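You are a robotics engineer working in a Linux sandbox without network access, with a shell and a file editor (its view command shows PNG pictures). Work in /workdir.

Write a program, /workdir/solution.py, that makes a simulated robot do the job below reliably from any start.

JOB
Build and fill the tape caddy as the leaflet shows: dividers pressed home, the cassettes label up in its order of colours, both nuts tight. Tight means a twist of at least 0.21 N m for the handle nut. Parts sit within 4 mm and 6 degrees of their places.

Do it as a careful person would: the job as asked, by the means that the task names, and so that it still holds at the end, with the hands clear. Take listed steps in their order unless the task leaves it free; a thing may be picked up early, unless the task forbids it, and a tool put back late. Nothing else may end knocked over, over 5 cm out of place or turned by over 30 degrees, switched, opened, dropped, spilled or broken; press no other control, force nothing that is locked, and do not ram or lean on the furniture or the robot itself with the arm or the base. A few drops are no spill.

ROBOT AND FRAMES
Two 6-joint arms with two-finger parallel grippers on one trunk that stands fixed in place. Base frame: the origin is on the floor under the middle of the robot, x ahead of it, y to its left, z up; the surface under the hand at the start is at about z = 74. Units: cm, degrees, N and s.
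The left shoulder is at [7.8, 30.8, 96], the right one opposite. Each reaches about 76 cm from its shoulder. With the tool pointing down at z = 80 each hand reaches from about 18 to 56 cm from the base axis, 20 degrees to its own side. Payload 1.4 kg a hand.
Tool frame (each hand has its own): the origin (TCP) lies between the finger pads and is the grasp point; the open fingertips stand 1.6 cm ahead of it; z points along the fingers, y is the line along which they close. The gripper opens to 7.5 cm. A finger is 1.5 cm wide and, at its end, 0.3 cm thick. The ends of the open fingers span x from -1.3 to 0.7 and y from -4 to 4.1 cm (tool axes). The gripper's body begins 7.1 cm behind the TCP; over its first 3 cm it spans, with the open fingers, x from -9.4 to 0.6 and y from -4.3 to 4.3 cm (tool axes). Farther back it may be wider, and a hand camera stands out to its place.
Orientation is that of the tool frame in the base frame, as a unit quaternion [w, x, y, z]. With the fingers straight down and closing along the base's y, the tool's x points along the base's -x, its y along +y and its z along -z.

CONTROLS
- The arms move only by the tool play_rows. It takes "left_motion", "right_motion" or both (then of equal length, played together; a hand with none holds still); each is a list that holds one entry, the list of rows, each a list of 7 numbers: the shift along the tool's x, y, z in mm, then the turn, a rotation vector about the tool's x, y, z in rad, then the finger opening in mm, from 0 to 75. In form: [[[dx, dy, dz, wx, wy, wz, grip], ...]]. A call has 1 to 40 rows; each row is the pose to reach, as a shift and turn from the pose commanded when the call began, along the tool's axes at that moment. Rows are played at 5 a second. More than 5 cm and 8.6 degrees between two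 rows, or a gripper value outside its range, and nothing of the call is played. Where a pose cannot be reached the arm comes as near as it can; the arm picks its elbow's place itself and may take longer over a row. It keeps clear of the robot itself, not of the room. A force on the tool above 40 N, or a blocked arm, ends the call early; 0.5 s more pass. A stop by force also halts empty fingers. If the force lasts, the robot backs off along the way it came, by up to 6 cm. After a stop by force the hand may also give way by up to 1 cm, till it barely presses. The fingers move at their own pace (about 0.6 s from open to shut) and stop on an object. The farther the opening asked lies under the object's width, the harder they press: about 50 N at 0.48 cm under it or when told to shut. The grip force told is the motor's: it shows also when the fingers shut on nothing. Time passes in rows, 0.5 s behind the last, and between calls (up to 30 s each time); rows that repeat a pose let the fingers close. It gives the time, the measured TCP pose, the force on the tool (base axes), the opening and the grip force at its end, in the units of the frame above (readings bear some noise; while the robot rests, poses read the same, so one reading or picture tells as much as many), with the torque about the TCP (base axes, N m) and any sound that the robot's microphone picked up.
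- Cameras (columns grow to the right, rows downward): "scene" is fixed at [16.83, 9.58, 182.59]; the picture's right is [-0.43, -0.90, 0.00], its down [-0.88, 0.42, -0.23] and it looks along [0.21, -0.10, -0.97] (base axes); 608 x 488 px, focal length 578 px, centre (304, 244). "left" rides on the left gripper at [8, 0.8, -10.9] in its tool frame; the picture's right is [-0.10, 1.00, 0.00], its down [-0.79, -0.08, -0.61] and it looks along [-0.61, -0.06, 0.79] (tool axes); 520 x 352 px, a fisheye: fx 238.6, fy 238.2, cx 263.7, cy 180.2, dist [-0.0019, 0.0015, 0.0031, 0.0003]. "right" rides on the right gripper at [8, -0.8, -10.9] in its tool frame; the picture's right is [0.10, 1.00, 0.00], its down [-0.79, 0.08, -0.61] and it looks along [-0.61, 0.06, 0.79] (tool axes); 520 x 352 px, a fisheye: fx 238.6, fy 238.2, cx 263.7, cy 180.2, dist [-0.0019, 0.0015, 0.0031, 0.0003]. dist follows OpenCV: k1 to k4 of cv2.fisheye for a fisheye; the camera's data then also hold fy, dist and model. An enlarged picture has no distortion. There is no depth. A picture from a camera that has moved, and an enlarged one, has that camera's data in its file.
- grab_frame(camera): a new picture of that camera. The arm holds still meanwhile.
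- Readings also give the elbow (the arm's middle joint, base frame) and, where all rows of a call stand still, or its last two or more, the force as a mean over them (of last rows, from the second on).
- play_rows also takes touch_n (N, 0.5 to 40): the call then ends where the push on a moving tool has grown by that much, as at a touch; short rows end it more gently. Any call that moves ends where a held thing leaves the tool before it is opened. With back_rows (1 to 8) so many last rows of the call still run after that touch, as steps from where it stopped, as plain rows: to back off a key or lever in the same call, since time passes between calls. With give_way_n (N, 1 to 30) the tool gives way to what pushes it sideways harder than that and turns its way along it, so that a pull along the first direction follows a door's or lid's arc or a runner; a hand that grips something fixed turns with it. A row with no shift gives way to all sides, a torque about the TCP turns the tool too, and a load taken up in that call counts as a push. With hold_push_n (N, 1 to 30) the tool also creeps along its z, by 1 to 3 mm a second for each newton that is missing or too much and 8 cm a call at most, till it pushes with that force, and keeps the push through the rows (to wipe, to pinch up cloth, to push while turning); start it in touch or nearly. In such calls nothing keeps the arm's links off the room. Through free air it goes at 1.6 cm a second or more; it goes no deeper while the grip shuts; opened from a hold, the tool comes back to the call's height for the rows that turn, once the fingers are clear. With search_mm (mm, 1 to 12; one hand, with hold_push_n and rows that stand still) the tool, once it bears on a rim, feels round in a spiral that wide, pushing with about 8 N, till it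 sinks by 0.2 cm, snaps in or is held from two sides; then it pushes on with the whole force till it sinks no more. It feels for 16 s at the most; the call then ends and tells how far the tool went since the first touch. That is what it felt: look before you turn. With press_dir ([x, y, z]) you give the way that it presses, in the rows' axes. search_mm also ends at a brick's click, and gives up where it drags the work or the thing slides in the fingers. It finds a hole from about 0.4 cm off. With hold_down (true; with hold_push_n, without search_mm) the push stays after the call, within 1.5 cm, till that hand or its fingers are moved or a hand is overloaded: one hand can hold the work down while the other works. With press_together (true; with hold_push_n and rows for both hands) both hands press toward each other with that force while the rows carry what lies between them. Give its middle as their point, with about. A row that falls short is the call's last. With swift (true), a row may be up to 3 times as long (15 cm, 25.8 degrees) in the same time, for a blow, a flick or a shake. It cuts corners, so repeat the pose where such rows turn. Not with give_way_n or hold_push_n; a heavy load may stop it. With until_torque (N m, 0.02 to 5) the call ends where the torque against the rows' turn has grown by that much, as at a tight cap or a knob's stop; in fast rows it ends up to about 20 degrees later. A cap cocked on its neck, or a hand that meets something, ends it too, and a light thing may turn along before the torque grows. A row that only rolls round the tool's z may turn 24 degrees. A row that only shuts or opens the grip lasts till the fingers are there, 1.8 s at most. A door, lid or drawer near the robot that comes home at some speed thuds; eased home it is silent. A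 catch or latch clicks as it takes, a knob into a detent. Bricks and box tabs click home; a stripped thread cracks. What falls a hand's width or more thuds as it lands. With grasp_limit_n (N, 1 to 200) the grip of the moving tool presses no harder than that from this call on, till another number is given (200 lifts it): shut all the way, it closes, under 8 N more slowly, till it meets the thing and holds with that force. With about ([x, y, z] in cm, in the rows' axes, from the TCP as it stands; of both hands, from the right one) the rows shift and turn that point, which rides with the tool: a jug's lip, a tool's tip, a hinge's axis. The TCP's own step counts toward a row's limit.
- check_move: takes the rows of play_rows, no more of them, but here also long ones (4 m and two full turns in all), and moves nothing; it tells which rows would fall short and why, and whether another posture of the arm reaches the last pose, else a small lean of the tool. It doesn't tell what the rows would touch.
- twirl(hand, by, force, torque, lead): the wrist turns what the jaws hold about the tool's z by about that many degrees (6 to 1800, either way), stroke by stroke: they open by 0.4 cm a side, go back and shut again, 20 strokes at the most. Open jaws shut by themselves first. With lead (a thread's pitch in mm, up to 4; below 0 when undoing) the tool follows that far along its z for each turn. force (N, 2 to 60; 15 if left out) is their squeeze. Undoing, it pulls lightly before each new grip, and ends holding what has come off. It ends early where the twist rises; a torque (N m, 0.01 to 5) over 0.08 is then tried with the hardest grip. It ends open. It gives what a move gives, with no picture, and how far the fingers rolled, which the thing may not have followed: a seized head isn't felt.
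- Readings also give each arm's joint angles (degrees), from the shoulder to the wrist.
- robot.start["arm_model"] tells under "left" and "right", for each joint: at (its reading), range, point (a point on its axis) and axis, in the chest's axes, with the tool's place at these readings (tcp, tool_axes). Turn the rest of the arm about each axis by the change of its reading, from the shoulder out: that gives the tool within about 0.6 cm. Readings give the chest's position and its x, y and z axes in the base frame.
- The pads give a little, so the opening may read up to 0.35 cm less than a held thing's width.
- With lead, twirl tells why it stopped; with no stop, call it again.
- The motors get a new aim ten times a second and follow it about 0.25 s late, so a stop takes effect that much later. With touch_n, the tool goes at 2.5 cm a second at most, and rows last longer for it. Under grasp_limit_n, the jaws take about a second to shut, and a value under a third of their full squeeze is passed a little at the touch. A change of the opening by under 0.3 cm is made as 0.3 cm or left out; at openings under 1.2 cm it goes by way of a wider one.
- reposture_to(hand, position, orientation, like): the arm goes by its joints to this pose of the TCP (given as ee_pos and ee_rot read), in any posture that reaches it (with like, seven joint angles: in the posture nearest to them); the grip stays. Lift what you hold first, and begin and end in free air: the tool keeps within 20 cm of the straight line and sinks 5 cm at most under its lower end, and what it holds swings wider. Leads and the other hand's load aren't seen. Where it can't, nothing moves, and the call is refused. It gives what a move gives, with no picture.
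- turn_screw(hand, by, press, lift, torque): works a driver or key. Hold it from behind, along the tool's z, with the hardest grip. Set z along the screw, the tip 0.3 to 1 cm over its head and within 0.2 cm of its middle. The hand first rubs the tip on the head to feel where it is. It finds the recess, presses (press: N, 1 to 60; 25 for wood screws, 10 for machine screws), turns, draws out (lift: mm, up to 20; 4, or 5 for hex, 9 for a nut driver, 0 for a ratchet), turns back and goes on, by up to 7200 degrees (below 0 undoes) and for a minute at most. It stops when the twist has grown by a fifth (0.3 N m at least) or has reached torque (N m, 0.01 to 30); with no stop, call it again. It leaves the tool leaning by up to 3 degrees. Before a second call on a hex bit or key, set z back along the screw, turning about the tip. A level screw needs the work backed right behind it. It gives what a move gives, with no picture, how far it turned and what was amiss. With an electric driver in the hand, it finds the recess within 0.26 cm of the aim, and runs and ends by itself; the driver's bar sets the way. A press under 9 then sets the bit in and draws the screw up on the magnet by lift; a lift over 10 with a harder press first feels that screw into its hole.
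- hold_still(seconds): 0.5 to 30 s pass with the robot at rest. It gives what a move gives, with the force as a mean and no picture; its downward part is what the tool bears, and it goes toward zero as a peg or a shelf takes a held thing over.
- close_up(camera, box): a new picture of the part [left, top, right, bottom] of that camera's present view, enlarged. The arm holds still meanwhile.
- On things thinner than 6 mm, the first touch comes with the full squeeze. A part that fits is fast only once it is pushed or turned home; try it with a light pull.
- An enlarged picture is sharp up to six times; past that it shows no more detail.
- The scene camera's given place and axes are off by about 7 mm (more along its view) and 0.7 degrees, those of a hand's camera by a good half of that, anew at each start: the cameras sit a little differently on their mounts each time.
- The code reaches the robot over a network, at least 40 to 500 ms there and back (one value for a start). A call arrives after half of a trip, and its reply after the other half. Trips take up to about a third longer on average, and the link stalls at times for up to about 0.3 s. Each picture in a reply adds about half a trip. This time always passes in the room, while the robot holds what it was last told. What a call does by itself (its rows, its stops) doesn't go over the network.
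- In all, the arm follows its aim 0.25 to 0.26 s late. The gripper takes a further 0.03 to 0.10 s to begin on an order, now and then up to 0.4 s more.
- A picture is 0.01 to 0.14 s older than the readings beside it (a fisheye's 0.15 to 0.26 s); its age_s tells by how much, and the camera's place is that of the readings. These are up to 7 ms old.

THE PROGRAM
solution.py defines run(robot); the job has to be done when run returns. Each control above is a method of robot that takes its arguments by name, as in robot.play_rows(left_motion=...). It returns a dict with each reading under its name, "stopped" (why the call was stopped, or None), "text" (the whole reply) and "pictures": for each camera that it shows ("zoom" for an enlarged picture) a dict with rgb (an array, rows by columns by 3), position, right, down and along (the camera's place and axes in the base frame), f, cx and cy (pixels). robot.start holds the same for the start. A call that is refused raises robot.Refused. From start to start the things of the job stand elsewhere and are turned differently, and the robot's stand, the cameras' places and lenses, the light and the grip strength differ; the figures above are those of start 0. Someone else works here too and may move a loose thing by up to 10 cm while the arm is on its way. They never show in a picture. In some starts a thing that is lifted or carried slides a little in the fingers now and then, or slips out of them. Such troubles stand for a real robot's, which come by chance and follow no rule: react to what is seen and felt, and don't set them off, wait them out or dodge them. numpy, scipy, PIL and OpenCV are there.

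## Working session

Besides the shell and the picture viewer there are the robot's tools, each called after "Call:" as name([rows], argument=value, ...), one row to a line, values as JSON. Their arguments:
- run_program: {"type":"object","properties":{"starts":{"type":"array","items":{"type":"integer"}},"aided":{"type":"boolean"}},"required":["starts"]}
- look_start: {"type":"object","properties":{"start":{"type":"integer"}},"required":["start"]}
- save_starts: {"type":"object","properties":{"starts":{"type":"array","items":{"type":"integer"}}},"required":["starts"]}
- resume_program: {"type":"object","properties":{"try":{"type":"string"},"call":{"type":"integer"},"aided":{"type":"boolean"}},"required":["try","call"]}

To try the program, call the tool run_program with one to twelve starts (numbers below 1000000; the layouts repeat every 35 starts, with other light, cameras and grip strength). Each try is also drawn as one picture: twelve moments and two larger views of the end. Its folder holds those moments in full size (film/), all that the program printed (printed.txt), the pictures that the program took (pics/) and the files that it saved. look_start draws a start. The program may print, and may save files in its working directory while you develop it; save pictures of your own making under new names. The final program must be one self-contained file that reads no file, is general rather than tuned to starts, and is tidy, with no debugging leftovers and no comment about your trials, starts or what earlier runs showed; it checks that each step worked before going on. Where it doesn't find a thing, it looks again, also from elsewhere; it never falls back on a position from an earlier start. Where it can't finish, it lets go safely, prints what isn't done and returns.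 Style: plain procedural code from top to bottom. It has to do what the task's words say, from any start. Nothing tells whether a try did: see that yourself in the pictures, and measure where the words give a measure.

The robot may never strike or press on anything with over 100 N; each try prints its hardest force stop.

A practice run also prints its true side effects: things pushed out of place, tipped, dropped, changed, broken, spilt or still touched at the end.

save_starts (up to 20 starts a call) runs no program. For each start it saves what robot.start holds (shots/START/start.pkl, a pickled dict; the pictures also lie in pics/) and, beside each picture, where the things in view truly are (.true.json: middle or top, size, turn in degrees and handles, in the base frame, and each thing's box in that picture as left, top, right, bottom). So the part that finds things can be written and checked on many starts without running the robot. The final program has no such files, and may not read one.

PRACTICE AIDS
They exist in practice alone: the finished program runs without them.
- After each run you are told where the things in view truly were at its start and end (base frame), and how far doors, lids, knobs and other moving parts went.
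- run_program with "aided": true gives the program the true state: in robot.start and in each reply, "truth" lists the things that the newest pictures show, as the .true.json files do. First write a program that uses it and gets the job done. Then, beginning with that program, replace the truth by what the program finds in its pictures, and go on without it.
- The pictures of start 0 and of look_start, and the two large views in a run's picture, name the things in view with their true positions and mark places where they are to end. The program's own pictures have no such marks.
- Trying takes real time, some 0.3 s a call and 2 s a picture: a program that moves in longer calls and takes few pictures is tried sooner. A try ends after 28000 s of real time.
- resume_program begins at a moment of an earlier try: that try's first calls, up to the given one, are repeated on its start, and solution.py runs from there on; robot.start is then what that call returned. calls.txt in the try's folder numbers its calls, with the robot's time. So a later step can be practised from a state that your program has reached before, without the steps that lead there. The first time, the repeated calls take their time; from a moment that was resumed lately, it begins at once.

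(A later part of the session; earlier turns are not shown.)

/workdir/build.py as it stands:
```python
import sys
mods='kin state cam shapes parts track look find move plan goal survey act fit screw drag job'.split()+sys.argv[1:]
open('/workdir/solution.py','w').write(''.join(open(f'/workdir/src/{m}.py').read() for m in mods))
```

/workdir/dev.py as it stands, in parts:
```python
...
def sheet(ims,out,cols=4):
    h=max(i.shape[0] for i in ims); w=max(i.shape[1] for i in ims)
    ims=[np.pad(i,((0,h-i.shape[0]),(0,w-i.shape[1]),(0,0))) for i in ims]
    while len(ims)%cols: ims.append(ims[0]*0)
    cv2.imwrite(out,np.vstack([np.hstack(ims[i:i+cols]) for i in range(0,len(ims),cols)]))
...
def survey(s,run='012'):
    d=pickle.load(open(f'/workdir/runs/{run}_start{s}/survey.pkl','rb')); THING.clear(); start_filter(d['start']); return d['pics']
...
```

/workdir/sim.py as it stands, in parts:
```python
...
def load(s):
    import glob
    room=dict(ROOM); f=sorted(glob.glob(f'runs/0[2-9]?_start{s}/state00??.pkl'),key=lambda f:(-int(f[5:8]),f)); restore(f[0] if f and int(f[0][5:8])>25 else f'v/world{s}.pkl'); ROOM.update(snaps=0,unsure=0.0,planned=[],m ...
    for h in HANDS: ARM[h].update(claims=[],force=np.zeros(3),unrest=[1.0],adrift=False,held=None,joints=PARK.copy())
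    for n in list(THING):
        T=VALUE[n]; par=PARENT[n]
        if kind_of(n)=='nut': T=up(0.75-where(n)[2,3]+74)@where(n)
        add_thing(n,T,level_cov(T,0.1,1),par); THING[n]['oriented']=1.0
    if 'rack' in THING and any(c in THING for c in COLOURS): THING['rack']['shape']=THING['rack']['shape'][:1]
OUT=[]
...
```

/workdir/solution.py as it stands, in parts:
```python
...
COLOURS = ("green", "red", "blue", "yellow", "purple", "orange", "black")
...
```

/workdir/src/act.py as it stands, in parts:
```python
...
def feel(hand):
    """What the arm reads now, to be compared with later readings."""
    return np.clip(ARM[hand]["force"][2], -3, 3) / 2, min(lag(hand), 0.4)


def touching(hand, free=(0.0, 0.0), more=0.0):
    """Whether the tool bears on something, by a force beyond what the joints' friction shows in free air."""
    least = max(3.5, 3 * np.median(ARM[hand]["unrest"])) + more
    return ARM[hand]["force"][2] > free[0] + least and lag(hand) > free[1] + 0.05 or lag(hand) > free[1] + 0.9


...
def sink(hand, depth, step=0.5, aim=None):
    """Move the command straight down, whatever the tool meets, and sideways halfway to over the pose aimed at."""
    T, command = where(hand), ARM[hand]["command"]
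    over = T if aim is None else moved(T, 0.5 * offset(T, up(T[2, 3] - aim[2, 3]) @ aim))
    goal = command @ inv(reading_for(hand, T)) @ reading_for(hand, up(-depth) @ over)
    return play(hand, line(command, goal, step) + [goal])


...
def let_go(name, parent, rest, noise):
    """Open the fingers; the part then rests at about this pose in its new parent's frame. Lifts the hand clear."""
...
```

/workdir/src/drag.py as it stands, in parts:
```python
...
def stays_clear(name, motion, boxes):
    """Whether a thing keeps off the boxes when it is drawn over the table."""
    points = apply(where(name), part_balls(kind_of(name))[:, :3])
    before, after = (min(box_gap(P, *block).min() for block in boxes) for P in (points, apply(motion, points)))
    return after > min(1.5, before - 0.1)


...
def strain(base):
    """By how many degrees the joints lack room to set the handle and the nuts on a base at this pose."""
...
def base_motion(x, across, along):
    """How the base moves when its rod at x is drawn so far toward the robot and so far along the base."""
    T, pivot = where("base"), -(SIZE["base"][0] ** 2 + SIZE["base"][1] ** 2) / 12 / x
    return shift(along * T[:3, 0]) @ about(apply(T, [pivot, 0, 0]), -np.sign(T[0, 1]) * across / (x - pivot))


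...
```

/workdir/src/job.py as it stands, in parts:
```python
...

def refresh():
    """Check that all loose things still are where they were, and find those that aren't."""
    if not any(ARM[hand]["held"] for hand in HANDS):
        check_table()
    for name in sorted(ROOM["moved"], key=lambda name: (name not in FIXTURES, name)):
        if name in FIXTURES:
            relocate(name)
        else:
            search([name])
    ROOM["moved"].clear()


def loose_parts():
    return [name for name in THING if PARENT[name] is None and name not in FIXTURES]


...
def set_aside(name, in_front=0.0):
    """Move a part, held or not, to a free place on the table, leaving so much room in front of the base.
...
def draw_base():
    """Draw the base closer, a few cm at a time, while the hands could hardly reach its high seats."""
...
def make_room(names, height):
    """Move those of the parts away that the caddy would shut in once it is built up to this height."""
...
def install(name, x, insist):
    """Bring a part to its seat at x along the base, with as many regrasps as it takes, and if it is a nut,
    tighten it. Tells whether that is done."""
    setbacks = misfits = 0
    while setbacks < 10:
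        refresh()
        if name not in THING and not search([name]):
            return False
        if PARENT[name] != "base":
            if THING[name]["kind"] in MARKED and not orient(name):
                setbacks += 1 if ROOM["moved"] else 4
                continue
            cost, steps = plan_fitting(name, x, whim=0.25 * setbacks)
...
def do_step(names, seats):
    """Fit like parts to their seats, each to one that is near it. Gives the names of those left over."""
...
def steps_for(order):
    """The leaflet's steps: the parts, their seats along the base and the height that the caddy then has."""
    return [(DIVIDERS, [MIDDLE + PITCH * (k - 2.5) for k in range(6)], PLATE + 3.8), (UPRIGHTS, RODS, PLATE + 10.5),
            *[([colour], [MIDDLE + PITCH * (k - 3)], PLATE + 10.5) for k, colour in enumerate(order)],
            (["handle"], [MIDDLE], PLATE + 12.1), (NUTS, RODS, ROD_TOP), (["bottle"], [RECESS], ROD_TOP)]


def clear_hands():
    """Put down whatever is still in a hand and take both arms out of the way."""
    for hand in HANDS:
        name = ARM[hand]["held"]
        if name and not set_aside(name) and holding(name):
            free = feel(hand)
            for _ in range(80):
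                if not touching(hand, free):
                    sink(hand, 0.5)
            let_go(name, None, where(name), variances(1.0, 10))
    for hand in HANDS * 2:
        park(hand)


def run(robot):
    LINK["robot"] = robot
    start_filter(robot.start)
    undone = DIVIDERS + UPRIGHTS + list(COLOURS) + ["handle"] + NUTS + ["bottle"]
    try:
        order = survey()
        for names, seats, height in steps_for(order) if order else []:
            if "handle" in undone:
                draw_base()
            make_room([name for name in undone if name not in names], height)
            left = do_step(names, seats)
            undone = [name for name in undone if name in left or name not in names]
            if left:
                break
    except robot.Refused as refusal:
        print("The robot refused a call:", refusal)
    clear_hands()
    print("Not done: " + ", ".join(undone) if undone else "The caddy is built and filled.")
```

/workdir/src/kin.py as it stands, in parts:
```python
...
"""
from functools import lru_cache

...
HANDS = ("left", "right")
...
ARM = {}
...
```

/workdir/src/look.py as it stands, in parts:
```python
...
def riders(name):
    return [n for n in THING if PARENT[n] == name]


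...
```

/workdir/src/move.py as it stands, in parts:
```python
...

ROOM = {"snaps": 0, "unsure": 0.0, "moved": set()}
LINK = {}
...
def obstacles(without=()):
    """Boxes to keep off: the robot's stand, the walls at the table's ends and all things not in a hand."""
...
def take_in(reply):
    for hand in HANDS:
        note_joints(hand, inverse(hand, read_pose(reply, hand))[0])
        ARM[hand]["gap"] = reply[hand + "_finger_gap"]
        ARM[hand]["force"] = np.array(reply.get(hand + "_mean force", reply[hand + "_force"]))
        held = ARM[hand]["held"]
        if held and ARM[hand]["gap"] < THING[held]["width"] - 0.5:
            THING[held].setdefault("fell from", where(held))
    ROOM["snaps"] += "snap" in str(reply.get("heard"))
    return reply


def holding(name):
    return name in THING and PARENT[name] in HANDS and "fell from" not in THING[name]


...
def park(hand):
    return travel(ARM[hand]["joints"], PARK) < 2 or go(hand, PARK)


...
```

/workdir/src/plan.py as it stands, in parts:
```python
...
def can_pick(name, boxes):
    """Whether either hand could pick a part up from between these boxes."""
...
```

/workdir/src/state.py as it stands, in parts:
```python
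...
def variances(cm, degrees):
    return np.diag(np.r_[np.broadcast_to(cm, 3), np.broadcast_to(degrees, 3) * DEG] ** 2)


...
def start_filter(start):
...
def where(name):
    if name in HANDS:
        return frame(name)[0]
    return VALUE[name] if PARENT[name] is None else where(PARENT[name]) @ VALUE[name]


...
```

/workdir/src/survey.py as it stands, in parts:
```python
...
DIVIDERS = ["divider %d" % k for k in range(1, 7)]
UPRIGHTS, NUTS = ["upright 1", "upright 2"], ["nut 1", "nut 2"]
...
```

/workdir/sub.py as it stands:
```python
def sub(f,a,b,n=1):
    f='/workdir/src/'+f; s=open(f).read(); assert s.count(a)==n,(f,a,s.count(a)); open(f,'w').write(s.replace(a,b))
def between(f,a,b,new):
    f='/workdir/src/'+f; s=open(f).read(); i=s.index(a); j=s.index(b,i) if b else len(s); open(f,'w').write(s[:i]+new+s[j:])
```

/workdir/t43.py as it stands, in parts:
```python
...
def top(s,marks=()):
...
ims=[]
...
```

```bash
cd /workdir && export OMP_NUM_THREADS=1 OPENBLAS_NUM_THREADS=1 && cat > t81.py <<'E'
exec(open('t43.py').read().split("ims=[]")[0])
load(2); ims=[top(2)]
draw_base(); ims.append(top(2)); print(OUT)
for n in loose_parts(): print(n,where(n)[:3,3].round(1),can_pick(n,obstacles([n])))
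sheet(ims,'v/a.png',2)
E
python t81.py
```

```text
['<drag base left z=82.0 axis [ 0.71  0.03 -0.71] y [-0.04  1.    0.  ]>', "<aside bottle [('right', 3.0, [39.0, -45.0, 77.7])]>", '<drag base left z=79.6 axis [ 0.81 -0.14 -0.57] y [0.17 0.98 0.  ]>']
handle [40.8  6.5 74.8] True
bottle [ 39.  -45.   77.7] True
upright 1 [ 47.6 -34.1  79.2] True
upright 2 [ 60.7 -22.2  79.2] True
divider 1 [ 41.2 -24.7  74.7] True
divider 2 [51.2 -9.9 74.7] True
divider 3 [ 37.1 -13.4  74.7] True
divider 4 [ 73.3 -19.4  74.7] False
divider 5 [ 53.5 -22.4  74.7] True
divider 6 [ 66.3 -40.4  74.7] False
nut 1 [56.4 45.  74.8] True
nut 2 [49.8 20.5 74.8] True
```

View /workdir/v/a.png

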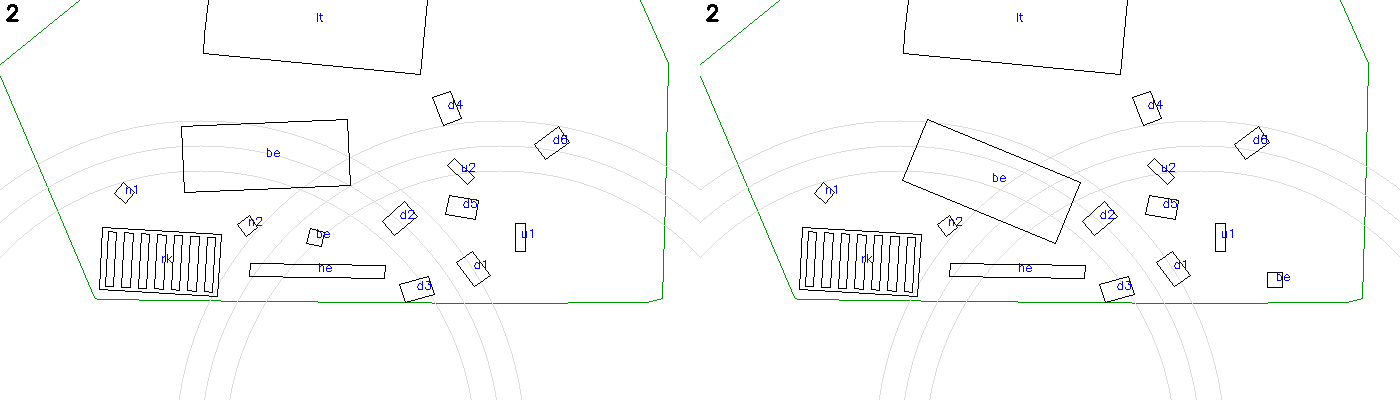

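```bash
cd /workdir && export OMP_NUM_THREADS=1 OPENBLAS_NUM_THREADS=1 && python - <<'E'
from sub import *
between('job.py','def draw_base():','        if gain < 1:','''def draw_base():
    """Draw the base closer, a few cm at a time and keeping it square, while the hands hardly reach its high seats."""
    def cost(T):
        return strain(T) + (T[0, 0] / 0.07) ** 2

    for _ in range(12):
        T, fixed = where("base"), obstacles(["base", *riders("base"), *loose_parts()])
        if not strain(T):
            break
        pulls = [(x, across, along) for x in RODS for across in (0, 2.5, 4.5) for along in (0, 3, -3)]
        gain, pull = max([(cost(T) - cost(base_motion(*pull) @ T), pull) for pull in pulls
                          if stays_clear("base", base_motion(*pull), fixed)], default=(0, None))
''')
E
python sim.py 2 11; python t81.py
```

```text
2 [56.  6.] <drag base left z=83.0 axis [ 0.71  0.03 -0.71] y [-0.04  1.    0.  ]> <aside bottle [('right', 3.0, [39.0, -45.0, 77.7])]> <drag base left z=79.6 axis [ 0.82 -0.06 -0.57] y [0.08 1.   0.  ]> <aside nut 2 [('left', 2.9, [43.5, -12.0, 74.8])]> <drag base left z=82.0 axis [ 0.68 -0.21 -0.71] y [0.29 0.96 0.  ]> <aside divider 2 [('right', 3.8, [51.0, -46.5, 74.7])]> <drag base left z=82.0 axis [ 0.7  -0.13 -0.71] y [0.18 0.98 0.  ]> <drag base left z=82.0 axis [ 0.71 -0.05 -0.71] y [0.07 1.   0.  ]> div5:rrr7.0 div5:rr4.1 div5:r2.1 div1:rr4.8 div1:r2.1 div3:l4.8 div4:inf **FAILED divider 4** div2:rr7.2 div2:r4.8 div6:rl5.2 div6:l2.3 div4:inf <aside upright 2 [('right', 5.6, [40.5, -24.0, 75.0])]> div4:rrr7.0 div4:rr4.1 div4:r2.0 upr1:r1.7 upr2:rl4.0 upr2:l1.8 gre:l2.2 red:l2.0 blu:l2.0 yel:l2.0 pur:l1.8 ora:l1.8 bla:l2.0 han:l2.0 nut2:r2.3 [r 130/50] nut1:l2.1 [l 140/25] bot:r1.6 t 43
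11 [51. 11.] **SHUT IN handle** <drag handle left z=76.0 axis [ 0.48 -0.14 -0.87] y [0.88 0.04 0.48]> ([69. 24. 75.] -> [[-0.24, 64.37], [0.97, 13.07]]) **SHUT IN handle** <drag handle left z=76.1 axis [ 0.33 -0.1  -0.94] y [-0.94 -0.02 -0.33]> ([64. 25. 75.] -> [[-0.32, 63.94], [0.95, 12.96]]) **SHUT IN handle** <aside handle [('left', 2.6, [61.5, 46.5, 74.8])]> div4:ll4.9 div4:l2.4 div5:rll7.0 div5:ll4.2 div5:l1.4 div6:rl4.3 div6:l1.6 div1:rl5.0 div1:l2.2 div3:rl4.2 div3:l1.6 div2:rl5.0 div2:l2.5 upr2:r1.7 upr1:rl3.9 upr1:l1.7 gre:l2.2 red:l1.9 blu:l1.9 yel:l1.9 pur:l1.7 ora:l1.7 bla:l2.0 han:l2.1 nut1:l2.3 [l 100/30] nut2:l2.2 [l 200/5] bot:r1.7 t 18
['<drag base left z=83.0 axis [ 0.71  0.03 -0.71] y [-0.04  1.    0.  ]>', "<aside bottle [('right', 3.0, [39.0, -45.0, 77.7])]>", '<drag base left z=79.6 axis [ 0.82 -0.06 -0.57] y [0.08 1.   0.  ]>', "<aside nut 2 [('left', 2.9, [43.5, -12.0, 74.8])]>", '<drag base left z=82.0 axis [ 0.68 -0.21 -0.71] y [0.29 0.96 0.  ]>', "<aside divider 2 [('right', 3.8, [51.0, -46.5, 74.7])]>", '<drag base left z=82.0 axis [ 0.7  -0.13 -0.71] y [0.18 0.98 0.  ]>', '<drag base left z=82.0 axis [ 0.71 -0.05 -0.71] y [0.07 1.   0.  ]>']
handle [40.8  6.5 74.8] True
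bottle [ 39.  -45.   77.7] True
upright 1 [ 47.6 -34.1  79.2] True
upright 2 [ 60.7 -22.2  79.2] True
divider 1 [ 41.2 -24.7  74.7] True
divider 2 [ 51.  -46.5  74.7] True
divider 3 [ 37.1 -13.4  74.7] True
divider 4 [ 73.3 -19.4  74.7] False
divider 5 [ 53.5 -22.4  74.7] True
divider 6 [ 66.3 -40.4  74.7] False
nut 1 [56.4 45.  74.8] True
nut 2 [ 43.5 -12.   74.8] True
```

View /workdir/v/a.png

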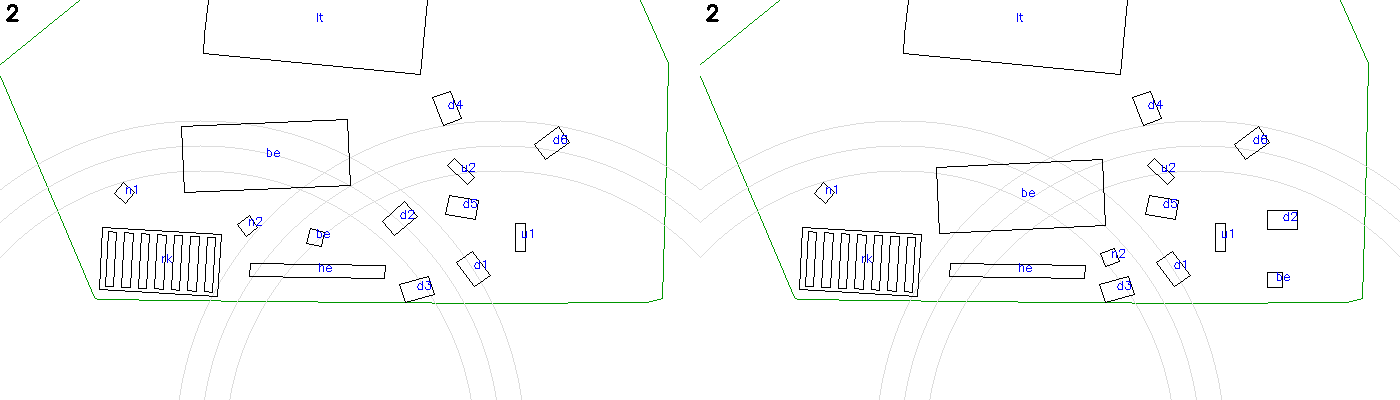

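```bash
cd /workdir && for d in runs/02[5-8]_start*; do echo $d $(tail -1 $d/log.txt | cut -c1-60); done; cat src/look.py
```

```text
runs/025_start0 [9 16s 1] play_rows ODD {'right hand out of reach, approache
runs/026_start10 [1750 3026s 142] checkpoint end
runs/026_start12 [1793 3121s 145] checkpoint end
runs/026_start13 [1762 2589s 201] checkpoint end
runs/026_start3 [137 335s 80] checkpoint crash
runs/027_start14 [1793 2677s 137] checkpoint end
runs/027_start15 [1700 2568s 119] checkpoint end
runs/027_start16 [2142 8527s 4085] checkpoint end
runs/027_start3 [1682 2672s 161] checkpoint end
runs/028_start11 [81 127s 16] checkpoint end
runs/028_start2 [368 611s 77] checkpoint end


# ---------------------------------------------------------------- looking

def log(*words):
    pass


def keep(*words):
    pass


def dump(*words):
    pass


def checkpoint(*words):
    pass


def adopt(pic, camera):
    """Tie a new picture to the filter; a hand camera's place tells that arm's joint readings."""
    if camera in HANDS:
        note_joints(camera, inverse(camera, camera_pose(pic) @ inv(ARM[camera]["mount"]))[0])
    return dict(pic, camera=camera)


def surroundings(pic, without=()):
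    """All known solids near a picture's field of view, in the camera's frame."""
    view = inv(where(pic["camera"] + " camera"))
    pic["up"] = view[:3, 2]
    solids = [pair for hand in HANDS for pair in arm_solids(hand, hand != pic["camera"])]
    for name, thing in THING.items():
        if name not in without:
            solids += spread_out(thing["shape"], where(name))
    h, w = pic["rgb"].shape[:2]
    corners = rays(pic, np.array([[0, 0], [w, 0], [0, h], [w, h]], float))
    axis = unit(corners.mean(0))
    opening = np.arccos((corners @ axis).min())
    near = []
    for T, s in solids:
        T = view @ T
        dist = np.linalg.norm(T[:3, 3])
        if dist < s["reach"] or np.arccos(T[:3, 3] @ axis / dist) < opening + np.arcsin(s["reach"] / dist) + 0.1:
            near.append((T, s))
    return near


def picture_noise(name, T):
    """What one picture cannot tell about a thing's pose: mostly its distance, and more so for a small thing."""
    size = 2 * THING[name]["shape"][0]["reach"]
    sight = inv(T)[:3, 3]
    cov = variances(0.008, 0.03 + 1.2 / size)
    cov[:3, :3] += np.outer(sight, sight) * (0.015 / size) ** 2
    return cov


def riders(name):
    return [n for n in THING if PARENT[n] == name]


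def fit_thing(pic, name, extra=None):
    """Match a thing in a picture near where the filter expects it, without yet believing the result.
    With extra uncertainty, what rides on the thing is matched along with it."""
    T0, H, cov = relative(pic["camera"] + " camera", name)
    cov, family = cov + picture_noise(name, T0), [] if extra is None else riders(name)
    before, others = cov if extra is None else cov + extra, surroundings(pic, [name] + family)
    shape = THING[name]["shape"] + [dict(s, T=T) for n in family for T, s in spread_out(THING[n]["shape"], VALUE[n])]
    T, after, share, count = match(pic, T0, before, lambda T, step: edge_samples(pic, T, shape, others, step))
    change = offset(T0, T)
    return dict(H=H, before=before, after=after, change=change, share=share, count=count, extra=extra,
                surprise=change @ np.linalg.solve(cov, change))


def believe(fit):
    update_filter(fit["H"], fit["before"], fit["change"], fit["after"])


def corners_of(name):
    thing = THING[name]
    signs = np.array(np.meshgrid([-1, 1], [-1, 1], [-1, 1])).reshape(3, -1).T
    return apply(where(name), np.vstack([apply(T, signs * half) for T, half in thing["blocks"]]))


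def snapshot(camera, points=None, border=8):
    """A new picture: the camera's whole view, or an enlarged one of the part that holds the points."""
    robot = LINK["robot"]
    if points is not None:
        lens = ARM[camera]["lens"] if camera in HANDS else ROOM["lens"]
        h, w = lens["rgb"].shape[:2]
        P = apply(inv(where(camera + " camera")), points)
        uv = project(lens, P[P[:, 2] > 1])
        if len(uv):
            low, high = np.clip(uv.min(0) - border, 0, [w, h]), np.clip(uv.max(0) + border, 0, [w, h])
            middle, half = (low + high) / 2, np.maximum((high - low) / 2, w / 13)
            frame_box = np.clip(np.r_[middle - half, middle + half], 0, [w, h, w, h]).astype(int)
            if (high - low).min() > 4 and half.max() < (150 if camera in HANDS else 280):
                return adopt(robot.close_up(camera=camera, box=frame_box.tolist())["pictures"]["zoom"], camera)
    return adopt(robot.grab_frame(camera=camera)["pictures"][camera], camera)


FINGER_OUTER = [(0.6, y, z) for y, z in ((4.18, 0.6), (4.29, 0), (4.43, -0.8), (4.69, -1.6), (5.11, -2.6), (5.94, -4.6))]
FINGER_INNER = [(x, 3.75, z) for x, z in ((-4.33, -3.8), (-3.72, -3), (-3.07, -2), (-2.44, -1), (-1.85, 0))]
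FINGER_TIP = [(0.6, 3.86, 1.54), (0.6, 3.88, 1.54)]


def calibrate_mount(hand, pics):
    """Find where the camera sits from the open fingers' outline in the mean of several pictures."""
    pic = {key: pics[0][key] for key in ("f", "fy", "cx", "cy", "dist")}
    pic["rgb"] = np.mean([p["rgb"] for p in pics], 0)
    X, tangent, edge = [], [], []
    for s in (-1, 1):
        for chain in (FINGER_OUTER, FINGER_INNER, FINGER_TIP):
            for a, b in zip(np.array(chain) * [1, s, 1], np.array(chain[1:]) * [1, s, 1]):
                X += [a + (b - a) * k for k in (0.17, 0.5, 0.83)]
                tangent += [s * unit(b - a)] * 3
                edge += [len(edge)] * 3

    def sample(T, step):
        P = apply(T, X)
        along = unit(project(pic, apply(T, np.array(X) + 0.01 * np.array(tangent))) - project(pic, P))
        return dict(X=np.array(X), across=along[:, ::-1] * [1, -1], change=np.full((len(X), 3), 3 ** -0.5),
                    known=np.ones(len(X), bool), edge=np.array(edge), dist=np.linalg.norm(P, axis=1))

    T0, H, cov = relative(hand + " camera", hand)
    cov = cov + variances(0.04, 0.6)
    T, after, share, _ = match(pic, T0, cov, sample)
    log("mount", hand, share, T[:3, 3], T0[:3, 3])
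    if share > 0.6:
        update_filter(H, cov, offset(T0, T), after)
    return share > 0.6


def share_seen(hand, C, points, hidden=()):
    """The share of the points that the hand's camera would see from the pose C."""
    mount, held = VALUE[hand + " camera"], ARM[hand]["held"]
    own = spread_out(hand_shape(round(ARM[hand]["grip"] / 10 if held is None else ARM[hand]["gap"], 1)), inv(mount))
    own += spread_out(THING[held]["shape"][:1], inv(mount) @ VALUE[held]) if held else []
    solids = arm_solids(other(hand)) + [pair for name, thing in THING.items() if name not in (*hidden, held)
                                        for pair in spread_out(thing["shape"][:1], where(name))]
    P = apply(inv(C), points)
    seen = in_view(ARM[hand]["lens"], project(ARM[hand]["lens"], P), 12) & (cast(0 * UP, unit(P), own)[1] < 0)
    return np.mean(seen & (cast(C[:3, 3], unit(points - C[:3, 3]), solids)[0] > np.linalg.norm(P, axis=1) - 0.4))


def find_view(hand, points, distances, liking=None, hidden=(), slopes=(28, 85)):
    """A posture from which the hand's camera sees the points well, or None. liking(sight) adds a cost."""
    rng, n = RANDOM, 5000
    target = (points.min(0) + points.max(0)) / 2
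    az, slope = rng.uniform(0, 2 * np.pi, n), rng.uniform(*slopes, n) * DEG
    sight = -np.column_stack([np.cos(slope) * np.cos(az), np.cos(slope) * np.sin(az), np.sin(slope)])
    right = unit(np.cross(sight, rng.standard_normal((n, 3))))
    aim = Rotation.from_rotvec(np.column_stack([rng.uniform(-24, -8, n), rng.uniform(-10, 10, n), np.zeros(n)]) * DEG)
    C = pose(np.stack([right, np.cross(sight, right), sight], -1) @ aim.as_matrix(),
             target - sight * rng.uniform(*distances, (n, 1)))
    q, room = solve(hand, C @ inv(VALUE[hand + " camera"]))
    cost = travel(ARM[hand]["joints"], q) / 60 + (liking(sight) if liking else 0) + 0.1 * np.maximum(12 - room, 0)
    order = np.flatnonzero(room > 4)
    order = order[np.argsort(cost[order])][:400]
    order = order[posture_gap(hand, q[order], obstacles()) > 2.5] if len(order) else order
    best = (np.inf, None)
    for k in order[:50]:
        if cost[k] > best[0]:
            break
        seen = share_seen(hand, C[k], points, hidden)
        if cost[k] + 6 * (1 - seen) < best[0] and seen > 0.3:
            best = (cost[k] + 6 * (1 - seen), q[k])
    return best[1]


def take_view(hand, points, distances, **options):
    """Bring a hand's camera to where it sees the points; the other arm makes way if need be. Tells whether it did."""
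    for retry in (False, True):
        if not retry or park(other(hand)):
            q = find_view(hand, points, distances, **options)
            if q is not None and reach(hand, q):
                return True
    return False


# Where on an end face its mark lies, and two places beside the mark.
MARKED = dict(divider=(DOWEL, 1.0, 2.55), upright=(DOWEL, 1.0, 2.55), cassette=(2.7, 3.9, 4.7))


def read_ends(pic, name):
    """Find which face of a divider or an upright has the dowel holes, and make that its bottom, or which face of
    a cassette has the label, and make that its top. A clearer view overrules an earlier one."""
    kind = THING[name]["kind"]
    if kind not in MARKED or PARENT[name] == "base":
        return
    T, solids, labelled = relative(pic["camera"] + " camera", name)[0], surroundings(pic, [name]), kind == "cassette"
    for side in (-1, 1):
        P = apply(T, [[(dx, s * y + dy, side * SIZE[kind][2] / 2) for dx in (-0.1, 0, 0.1) for dy in (-0.1, 0, 0.1)]
                      for y in MARKED[kind] for s in (-1, 1)])
        dist, uv = np.linalg.norm(P, axis=-1), project(pic, P)
        facing = -side * unit(P[0, 4]) @ T[:3, 2]
        seen = in_view(pic, uv[:, 4], 4) & (cast(0 * UP, unit(P[:, 4]), solids)[0] > dist[:, 4] - 0.3)
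        if facing < 0.5 or facing * pic["f"] / dist.mean() < 10:
            continue
        rgb = pick_pixels(smooth(pic, 0.8), uv).mean(1)
        light = 1 / (rgb.min(1) + 10) if labelled else rgb.sum(1)
        ratios = [2 * light[k] / (light[k + 2] + light[k + 4]) for k in (0, 1) if seen[k::2].all()]
        marked = bool(ratios) and max(ratios) < 0.75
        plain = bool(ratios) and min(ratios) > 0.92 and (not labelled or likeness(pick_pixels(tones(pic), uv[seen]), name).mean() > 0.3)
        clarity = facing * len(ratios) * (1.5 if marked else plain)
        log("holes", name, side, facing, np.array(ratios), marked, plain, THING[name].get("oriented"))
        if clarity > THING[name].get("oriented", 0.7):
            if marked == ((side > 0) != labelled):
                log("FLIP", name)
                turn_block(name, FLIP)
            THING[name]["oriented"] = min(clarity, 1.4)
            return


def read_nut(pic, name):
    """Turn a nut's pose over if the picture shows its collar on the other side."""
    plain = fit_thing(pic, name)
    if PARENT[name] != "base" and plain["share"] < 0.75 and plain["count"] > 35:
        shares = []
        for _ in range(2):
            shares.append(fit_thing(pic, name, slack(name, 0.4, 4))["share"])
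            turn_block(name, FLIP)
        log("nut sides", name, np.array(shares))
        if shares[1] > max(shares[0] + 0.15, 0.65):
            log("FLIP", name)
            turn_block(name, FLIP)


def slack(name, cm, degrees):
    """The covariance, in its own axes, with which a thing may have slid in the fingers or on the table."""
    if PARENT[name] not in HANDS:
        return level_cov(where(name), cm, degrees)
    A = adjoint(inv(VALUE[name]))
    return A @ variances([cm, 0.02 * cm, cm], [0.1 * degrees, degrees, 0.1 * degrees]) @ A.T


def vanished(pic, name):
    """Whether the bare table shows where a thing should be."""
    P = apply(relative(pic["camera"] + " camera", name)[0], skin(THING[name]["kind"])[0])
    P = P + 0.25 * (P.mean(0) - P)
    uv, depth = project(pic, P), cast(0 * UP, unit(P), surroundings(pic, [name]))[0]
    seen = (P[:, 2] > 2) & in_view(pic, uv, 4) & (depth > np.linalg.norm(P, axis=1))
    return seen.mean() > 0.4 and np.mean(likeness(pick_pixels(tones(pic), uv[seen]), "table") > 0.5) > 0.4


def track(pic, name):
    """Update a thing from a picture, searching wider if it isn't quite where it was expected.
    Gives True if it was found, False if it is not there and None if the picture can't tell."""
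    fit = near = fit_thing(pic, name)
    good = 0.68 if name in FIXTURES else 0.78
    if fit["count"] < 12:
        return False if vanished(pic, name) else None
    for cm, degrees in ((0.4, 4), (1.3, 12)):
        strained = fit["surprise"] > 30 and fit["extra"] is None
        if (fit["share"] < good or strained) and PARENT[name] != "base":
            wider = fit_thing(pic, name, slack(name, cm, degrees))
            gain = (wider["share"] - 0.3) * wider["count"] - (fit["share"] - 0.3) * fit["count"]
            if wider["share"] > 0.6 and wider["count"] > 15 and gain > (-1 if strained else 5 + 0.1 * fit["count"]):
                fit = wider
    log("track", pic["camera"], name, "share", fit["share"], fit["count"], "surprise", fit["surprise"],
        fit["change"] * [1, 1, 1, 57, 57, 57], "" if fit["extra"] is None else "WIDE")
    if name in FIXTURES and (fit["share"] < 0.55 and fit["count"] > 30 or fit["extra"] is not None and fit["surprise"] > 150):
        return False
    if fit["share"] < 0.5:
        return False if fit["count"] > 25 and fit["share"] < 0.4 or vanished(pic, name) else None
    if name in FIXTURES and fit["surprise"] < 20 and near["surprise"] < 30 and near["share"] > 0.5:
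        fit = near
    if fit["extra"] is not None:
        loosen(name, fit["extra"])
    believe(fit)
    return True


def look(camera, names, points=None, border=10, neighbours=False, ends=False):
    """Take a picture of the things and update them, and if asked all others in it. Gives track's verdicts."""
    pic = snapshot(camera, np.vstack([corners_of(name) for name in names]) if points is None else points, border)
    dump(pic, names)
    for name in names:
        if ends and THING[name]["kind"] == "nut":
            read_nut(pic, name)
    verdicts = {name: track(pic, name) for name in names}
    view = inv(where(camera + " camera"))
    for name in [n for n in THING if neighbours and n not in names and n != "leaflet"]:
        P = apply(view, where(name)[:3, 3])
        if P[2] > 3 and np.linalg.norm(P) < 42 and in_view(pic, project(pic, P), 5):
            verdicts[name] = track(pic, name)
    for name in verdicts:
        if ends and verdicts[name]:
            read_ends(pic, name)
    keep(pic, list(verdicts))
    return verdicts
```

```bash
cd /workdir && export OMP_NUM_THREADS=1 OPENBLAS_NUM_THREADS=1 && python - <<'E'
from sub import *
sub('kin.py','from functools import lru_cache','from contextlib import suppress\nfrom functools import lru_cache')
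sub('move.py','ROOM = {"snaps": 0,','ROOM = {"clock": 0.0, "snaps": 0,')
sub('move.py','''    ROOM["snaps"] += "snap"''','''    ROOM["clock"] = reply["clock"]
    ROOM["snaps"] += "snap"''')
sub('job.py','    while setbacks < 10:','    while setbacks < 10 and ROOM["clock"] < PATIENCE:')
sub('job.py','''def refresh():''','''PATIENCE = 7200.0


def refresh():''')
between('job.py','def clear_hands():',None,'''def clear_hands():
    """Put down whatever is still in a hand and take both arms out of the way."""
    for hand in HANDS:
        name = ARM[hand]["held"]
        with suppress(LINK["robot"].Refused, LookupError):
            if holding(name):
                set_aside(name)
        with suppress(LINK["robot"].Refused):
            free = feel(hand)
            for _ in range(80):
                if holding(name) and not touching(hand, free):
                    sink(hand, 0.5)
            if ARM[hand]["held"]:
                let_go(name, None, where(name), variances(1.0, 10))
    for hand in HANDS * 2:
        with suppress(LINK["robot"].Refused):
            park(hand)


def run(robot):
    LINK["robot"] = robot
    start_filter(robot.start)
    undone = DIVIDERS + UPRIGHTS + list(COLOURS) + ["handle"] + NUTS + ["bottle"]
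    try:
        order = survey()
        for names, seats, height in steps_for(order) if order else []:
            if "handle" in undone:
                draw_base()
            make_room([name for name in undone if name not in names], height)
            left = do_step(names, seats)
            undone = [name for name in undone if name in left or name not in names]
            if left:
                break
    except (robot.Refused, LookupError) as trouble:
        print("Stopped early:", trouble)
    clear_hands()
    print("Not done: " + ", ".join(undone) if undone else "The caddy is built and filled.")
''')
E
sed -i "s/ROOM.update(snaps=0,/ROOM.update(clock=0,snaps=0,/" sim.py; python build.py devrun devjob && python lint.py; python sim.py 11 | cut -c1-300
```

```text
unused globals: ['os']
BAD CALL line 475
BAD CALL line 466
long lines [962, 1264, 1429, 1633, 2588, 2902, 2903, 2915, 2933, 2935, 2936] lines 2967
11 [51. 11.] **SHUT IN handle** <drag handle left z=76.0 axis [ 0.48 -0.14 -0.87] y [0.88 0.04 0.48]> ([69. 24. 75.] -> [[-0.24, 64.37], [0.97, 13.07]]) **SHUT IN handle** <drag handle left z=76.1 axis [ 0.33 -0.1  -0.94] y [-0.94 -0.02 -0.33]> ([64. 25. 75.] -> [[-0.32, 63.94], [0.95, 12.96]]) **SH
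```

Call:
run_program(starts=[2,11,16,17])

```text
start 2: the program ran to its end; ended at 2880 s after 1799 calls; force stops 0; side effects: none; picture: runs/029_start2/film.png
truly, at the start (base frame, cm): caddy base middle [63.5, 17.1, 81.7], turned -87.0 degrees; caddy upright middle [47.7, -34.0, 79.2], turned 90.0 degrees; caddy upright middle [60.7, -21.9, 79.2], turned -44.0 degrees; caddy handle middle [40.6, 6.7, 74.8], turned -91.0 degrees; head cleaner bottle middle [47.3, 7.1, 77.7], turned 116.0 degrees; green cassette middle [42.0, 34.8, 78.0], turned -93.0 degrees; red cassette middle [42.5, 44.7, 78.0], turned -93.0 degrees; blue cassette middle [41.8, 28.2, 78.0], turned -93.0 degrees; yellow cassette middle [42.2, 38.1, 78.0], turned -93.0 degrees; purple cassette middle [42.6, 48.0, 78.0], turned -93.0 degrees; orange cassette middle [41.9, 31.5, 78.0], turned -93.0 degrees; black cassette middle [42.3, 41.4, 78.0], turned -93.0 degrees; tape divider middle [51.2, -9.7, 74.7], turned 41.0 degrees; tape divider middle [53.5, -22.2, 74.7], turned 171.0 degrees; tape divider middle [73.4, -19.2, 74.7], turned 111.0 degrees; tape divider middle [37.1, -13.2, 74.7], turned 17.0 degrees
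truly, at the end (base frame, cm): 
LEFT ['nut 2']

start 11: the program ran to its end; ended at 2311 s after 1682 calls; force stops 0; side effects: none; picture: runs/029_start11/film.png
truly, at the start (base frame, cm): caddy base middle [50.8, 11.8, 81.7], turned -89.0 degrees; caddy upright middle [61.5, -21.3, 79.2], turned 107.0 degrees; caddy upright middle [56.4, -34.6, 79.2], turned -85.0 degrees; caddy handle middle [66.0, 13.6, 74.8], turned 89.0 degrees; head cleaner bottle middle [50.7, -15.0, 77.7], turned 47.0 degrees; green cassette middle [45.1, 42.0, 78.0], turned -85.0 degrees; red cassette middle [44.3, 51.9, 78.0], turned -85.0 degrees; blue cassette middle [45.6, 35.4, 78.0], turned -85.0 degrees; yellow cassette middle [44.8, 45.3, 78.0], turned -85.0 degrees; purple cassette middle [44.0, 55.2, 78.0], turned -85.0 degrees; orange cassette middle [45.4, 38.7, 78.0], turned -85.0 degrees; black cassette middle [44.6, 48.6, 78.0], turned -85.0 degrees; tape divider middle [40.1, -9.8, 74.7], turned 111.0 degrees; tape divider middle [60.7, -12.4, 74.7], turned 147.0 degrees; tape divider middle [46.5, -34.2, 74.7], turned -7.0 degrees; tape divider middle [36.8, 17.3, 74.7], turned -174.0 degrees
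truly, at the end (base frame, cm): caddy base middle [50.7, 11.8, 81.7], turned -88.0 degrees; caddy upright middle [50.3, 26.3, 81.2], turned -88.0 degrees; caddy upright middle [51.0, 2.2, 81.2], turned -88.0 degrees; caddy handle middle [50.6, 14.2, 87.3], turned 91.0 degrees; head cleaner bottle middle [51.2, -1.9, 78.4], turned 46.0 degrees; green cassette middle [50.5, 24.2, 79.4], turned -89.0 degrees; red cassette middle [50.4, 20.9, 79.4], turned -88.0 degrees; blue cassette middle [50.7, 17.6, 79.4], turned -88.0 degrees; yellow cassette middle [50.5, 14.2, 79.4], turned -89.0 degrees; purple cassette middle [50.8, 10.9, 79.4], turned -88.0 degrees; orange cassette middle [50.8, 7.6, 79.4], turned -89.0 degrees; black cassette middle [50.9, 4.1, 79.4], turned -88.0 degrees; tape divider middle [50.9, 5.9, 77.9], turned -89.0 degrees; tape divider middle [50.8, 9.2, 77.9], turned 92.0 degrees; tape divider middle [50.7, 12.6, 77.9], turned 92.0 degrees; handle nut middle [50.3, 26.3, 88.8], turned -86.0 degrees

start 16: the program ran to its end; ended at 2364 s after 1682 calls; force stops 0; side effects: none; picture: runs/029_start16/film.png
truly, at the start (base frame, cm): caddy base middle [50.0, -1.0, 81.7], turned -90.0 degrees; caddy upright middle [37.4, -22.9, 79.2], turned -87.0 degrees; caddy upright middle [69.2, -21.8, 79.2], turned 179.0 degrees; caddy handle middle [37.7, -6.7, 74.8], turned -93.0 degrees; head cleaner bottle middle [63.2, 1.0, 77.7], turned -155.0 degrees; green cassette middle [44.3, 26.1, 78.0], turned -90.0 degrees; red cassette middle [44.4, 36.0, 78.0], turned -90.0 degrees; blue cassette middle [44.3, 19.5, 78.0], turned -90.0 degrees; yellow cassette middle [44.4, 29.4, 78.0], turned -90.0 degrees; purple cassette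 middle [44.4, 39.3, 78.0], turned -90.0 degrees; orange cassette middle [44.3, 22.8, 78.0], turned -90.0 degrees; black cassette middle [44.4, 32.7, 78.0], turned -90.0 degrees; tape divider middle [65.5, -40.1, 74.7], turned 116.0 degrees; tape divider middle [50.3, -27.0, 74.7], turned 10.0 degrees; tape divider middle [35.1, -34.4, 74.7], turned 140.0 degrees; tape divider middle [59.6, -23.6, 74.7], turned 167.0 degrees
truly, at the end (base frame, cm): caddy base middle [49.7, -1.0, 81.7], turned -90.0 degrees; caddy upright middle [49.6, -10.6, 81.2], turned -90.0 degrees; caddy upright middle [49.7, 13.4, 81.2], turned -90.0 degrees; caddy handle middle [49.7, 1.5, 87.3], turned -90.0 degrees; head cleaner bottle middle [49.5, -14.6, 78.4], turned -3.0 degrees; green cassette middle [49.9, 11.4, 79.4], turned -90.0 degrees; red cassette middle [49.6, 8.1, 79.4], turned -90.0 degrees; blue cassette middle [49.8, 4.7, 79.4], turned -90.0 degrees; yellow cassette middle [49.8, 1.4, 79.4], turned -91.0 degrees; purple cassette middle [49.8, -1.8, 79.4], turned -90.0 degrees; orange cassette middle [49.8, -5.3, 79.4], turned -90.0 degrees; black cassette middle [49.7, -8.7, 79.4], turned -90.0 degrees; tape divider middle [49.7, -3.6, 77.9], turned -89.0 degrees; tape divider middle [49.7, -6.9, 77.9], turned -90.0 degrees; tape divider middle [49.7, -0.2, 77.9], turned -89.0 degrees; handle nut middle [49.8, 13.5, 88.8], turned 120.0 degrees

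start 17: the program ran to its end; ended at 2112 s after 1521 calls; force stops 0; side effects: none; picture: runs/029_start17/film.png
truly, at the start (base frame, cm): caddy base middle [50.0, -1.0, 81.7], turned -90.0 degrees; caddy upright middle [57.2, -43.4, 79.2], turned 32.0 degrees; caddy upright middle [42.0, -28.4, 79.2], turned -72.0 degrees; caddy handle middle [35.7, -6.8, 74.8], turned 103.0 degrees; head cleaner bottle middle [65.2, -2.2, 77.7], turned 165.0 degrees; green cassette middle [39.9, 31.9, 78.0], turned -82.0 degrees; red cassette middle [38.6, 41.7, 78.0], turned -82.0 degrees; blue cassette middle [40.8, 25.3, 78.0], turned -82.0 degrees; yellow cassette middle [39.5, 35.2, 78.0], turned -82.0 degrees; purple cassette middle [38.2, 45.0, 78.0], turned -82.0 degrees; orange cassette middle [40.4, 28.6, 78.0], turned -82.0 degrees; black cassette middle [39.1, 38.4, 78.0], turned -82.0 degrees; tape divider middle [58.9, -32.8, 74.7], turned 9.0 degrees; tape divider middle [46.1, -46.5, 74.7], turned 178.0 degrees; tape divider middle [35.9, -35.7, 74.7], turned 146.0 degrees; tape divider middle [49.8, -30.8, 74.7], turned 100.0 degrees
truly, at the end (base frame, cm): caddy base middle [49.9, -1.1, 81.7], turned -90.0 degrees; caddy upright middle [49.9, -10.7, 81.2], turned 90.0 degrees; caddy upright middle [50.0, 13.4, 81.2], turned -90.0 degrees; caddy handle middle [50.0, 1.4, 87.3], turned 90.0 degrees; head cleaner bottle middle [49.9, -14.6, 78.4], turned -159.0 degrees; green cassette middle [50.1, 11.3, 79.4], turned -90.0 degrees; red cassette middle [50.0, 8.1, 79.4], turned -90.0 degrees; blue cassette middle [50.0, 4.7, 79.4], turned -90.0 degrees; yellow cassette middle [49.9, 1.4, 79.4], turned -90.0 degrees; purple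 cassette middle [50.0, -2.1, 79.4], turned -90.0 degrees; orange cassette middle [49.9, -5.5, 79.4], turned -90.0 degrees; black cassette middle [49.9, -8.8, 79.4], turned -90.0 degrees; tape divider middle [49.9, -7.0, 77.9], turned -90.0 degrees; tape divider middle [49.9, -3.7, 77.9], turned -90.0 degrees; handle nut middle [49.9, -10.7, 88.8], turned -29.0 degrees; handle nut middle [50.0, 13.4, 88.8], turned -90.0 degrees
```

```bash
cd /workdir; for s in 2 11 16 17; do echo "== $s"; grep -E "SETBACK|BLOCKED|LOST|FAILED|LEFT|CRASH|ODD|ANCHOR|ADRIFT|NO ROUTE|FLIP|SHIFTED|RELOCATE|confirm|ASIDE|SHUT|not workable|ORDER|STROKE|DRAG|HOOK" runs/029_start$s/log.txt | grep -v "'heard': 'snap'" | cut -c1-170; done
```

```text
== 2
[13 6s 5] FLIP divider 2
[15 6s 7] FLIP divider 4
[44 81s 10] ORDER ['green', 'red', 'blue', 'yellow', 'purple', 'orange', 'black'] missing []
[44 81s 13] DRAG 9.62 2.5 0 ('left', array([[-0.71, -0.04,  0.71, 63.08],
[60 114s 21] RELOCATE base scene [0.93 0.93 0.93 0.93 0.93 0.93 0.93 0.93 0.93 0.93 0.93 0.93]
[61 114s 24] DRAG 9.62 4.5 3 ('left', array([[-0.71,  0.05,  0.71, 60.87],
[77 147s 32] RELOCATE base scene [0.93 0.92 0.92 0.92 0.92 0.92 0.92 0.92 0.92 0.68 0.67 0.67]
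[78 147s 37] ASIDE PLAN nut 2 [('left', 2.9, [43.5, -12.0, 74.8])]
[93 186s 38] play_rows ODD {'stopped': 'stopped in row 6 (left hand): the held thing left the tool; the commanded pose is now the measured one'}
[95 188s 38] NO ROUTE left
[95 188s 38] LOST nut 2
[101 200s 40] confirm nut 2 True
[101 200s 42] ASIDE PLAN nut 2 [('left', 2.9, [45.0, 0.0, 74.8])]
[128 240s 46] DRAG -14.4 4.5 3 ('left', array([[-0.76,  0.18,  0.63, 61.4 ],
[142 269s 55] RELOCATE base scene [0.91 0.91 0.9  0.9  0.9  0.9  0.9  0.9  0.9  0.9  0.9  0.9 ]
[143 269s 58] ASIDE PLAN bottle [('right', 3.0, [39.0, -45.0, 77.7])]
[173 328s 64] ASIDE PLAN divider 1 [('right', 3.8, [51.0, -46.5, 74.7])]
[198 374s 68] ASIDE PLAN nut 2 [('right', 2.9, [46.5, -13.5, 74.8])]
[225 416s 71] DRAG 9.62 2.5 3 ('left', array([[-0.57,  0.03,  0.82, 55.95],
[240 447s 81] RELOCATE base scene [0.89 0.88 0.88 0.88 0.88 0.88 0.88 0.88 0.88 0.88 0.88 0.88]
[241 447s 83] DRAG 9.62 0 3 ('left', array([[-0.57,  0.09,  0.81, 54.04],
[256 481s 92] RELOCATE base scene [0.88 0.88 0.88 0.88 0.88 0.88 0.88 0.88 0.88 0.88 0.88 0.88]
[484 861s 110] FAILED divider 4
[488 869s 110] FLIP divider 1
[588 1029s 118] FLIP divider 6
[663 1142s 124] ASIDE PLAN upright 2 [('right', 5.6, [40.5, -15.0, 75.0])]
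[759 1296s 130] BLOCKED divider 4 1.04
[925 1539s 137] BLOCKED upright 2 0.764
[942 1567s 138] BLOCKED upright 2 13.4
[1084 1772s 147] BLOCKED red 0.815
[1145 1856s 152] BLOCKED blue 4.02
[1235 1982s 158] ASIDE [0.06 0.29]
[1235 1982s 158] BLOCKED yellow 0.952
[1252 2001s 159] ASIDE [-0.03 -0.34]
[1252 2001s 159] BLOCKED yellow 0.631
[1373 2186s 168] BLOCKED orange 3.64
[1529 2399s 178] play_rows ODD {'stopped': 'stopped in row 6 (right hand): the held thing left the tool; the commanded pose is now the measured one'}
[1531 2401s 178] LOST nut 2
[1531 2401s 178] SETBACK pick
[1538 2415s 180] FLIP nut 2
[1538 2415s 180] confirm nut 2 True
[1538 2415s 181] FAILED nut 2
[1577 2467s 185] STROKE right 120 -0.574 [-0.82  0.    1.12]
[1797 2867s 193] FAILED nut 2
[1798 2867s 196] FAILED nut 2
[1798 2867s 196] LEFT ['nut 2']
== 11
[40 55s 10] ORDER ['green', 'red', 'blue', 'yellow', 'purple', 'orange', 'black'] missing []
[40 55s 11] SHUT IN handle
[40 55s 11] HOOK handle [-5.09  0.23  0.  ] ('left', array([[ 0.03,  0.88,  0.48, 68.28],
[53 77s 12] LOST handle
[59 88s 14] confirm handle True
[59 88s 14] SHUT IN handle
[59 88s 14] HOOK handle [-3.09 -0.25 -0.  ] ('left', array([[-0.02, -0.91,  0.41, 64.69],
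[71 104s 15] LOST handle
[78 117s 17] confirm handle True
[78 117s 17] SHUT IN handle
[162 240s 25] FLIP divider 5
[162 240s 25] FLIP divider 2
[367 525s 41] BLOCKED divider 2 1.11
[393 557s 43] FLIP divider 3
[466 658s 48] FLIP divider 1
[538 755s 53] SHUT IN handle
[674 927s 61] SHUT IN handle
[735 995s 64] SHUT IN handle
[792 1060s 68] SHUT IN handle
[806 1078s 69] play_rows ODD {'stopped': 'stopped in row 7 (left hand): the held thing left the tool; the commanded pose is now the measured one'}
[808 1080s 69] LOST blue
[808 1080s 69] SETBACK pick
[821 1104s 74] confirm blue False
[826 1116s 77] confirm blue True
[858 1151s 79] BLOCKED blue 3.95
[894 1187s 81] SHUT IN handle
[953 1253s 84] SHUT IN handle
[1002 1307s 87] SHUT IN handle
[1036 1343s 89] BLOCKED orange 3.9
[1075 1382s 91] SHUT IN handle
[1227 1558s 101] STROKE left 120 -0.819 [-0.57  0.    1.37]
[1485 1970s 108] STROKE left 200 -0.996 [-0.09  0.    1.25]
== 16
[68 109s 17] ORDER ['green', 'red', 'blue', 'yellow', 'purple', 'orange', 'black'] missing []
[72 114s 17] FLIP divider 5
[149 222s 24] FLIP divider 3
[227 346s 30] FLIP divider 2
[382 570s 41] FLIP divider 6
[425 631s 45] play_rows ODD {'stopped': 'stopped in row 7 (right hand): the held thing left the tool; the commanded pose is now the measured one'}
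[427 632s 45] NO ROUTE right
[427 632s 45] LOST divider 6
[427 632s 45] SETBACK fit
[433 641s 46] confirm divider 6 True
[479 701s 49] FLIP divider 1
[855 1160s 74] BLOCKED yellow 3.93
[872 1175s 75] BLOCKED yellow 3.9
[1133 1485s 92] SHUT IN bottle
[1133 1485s 92] ASIDE PLAN bottle [('right', 3.0, [33.0, 7.5, 77.7])]
[1204 1583s 97] STROKE right 180 -0.985 [-0.37  0.    1.38]
[1410 1926s 104] STROKE left 160 -0.94 [-0.34  0.    1.34]
[1647 2319s 111] BLOCKED bottle 1.11
[1664 2335s 112] BLOCKED bottle 1.12
== 17
[12 8s 6] FLIP divider 2
[14 8s 7] FLIP divider 4
[48 72s 12] ORDER ['green', 'red', 'blue', 'yellow', 'purple', 'orange', 'black'] missing []
[48 72s 12] SHUT IN nut 1
[48 72s 14] ASIDE PLAN nut 1 [('left', 2.9, [33.0, 15.0, 74.8])]
[77 117s 16] FLIP divider 6
[89 134s 19] BLOCKED on pick 0 0.866 [-4.1  2.8 19.1]
[90 137s 19] SETBACK pick
[91 137s 20] LOST divider 6
[97 150s 22] confirm divider 6 True
[99 156s 22] FLIP divider 6
[320 456s 40] FLIP divider 3
[1111 1407s 97] STROKE left 200 -0.985 [-0.17  0.    1.23]
[1299 1740s 107] STROKE right 190 -0.985 [-0.37  0.    1.38]
```

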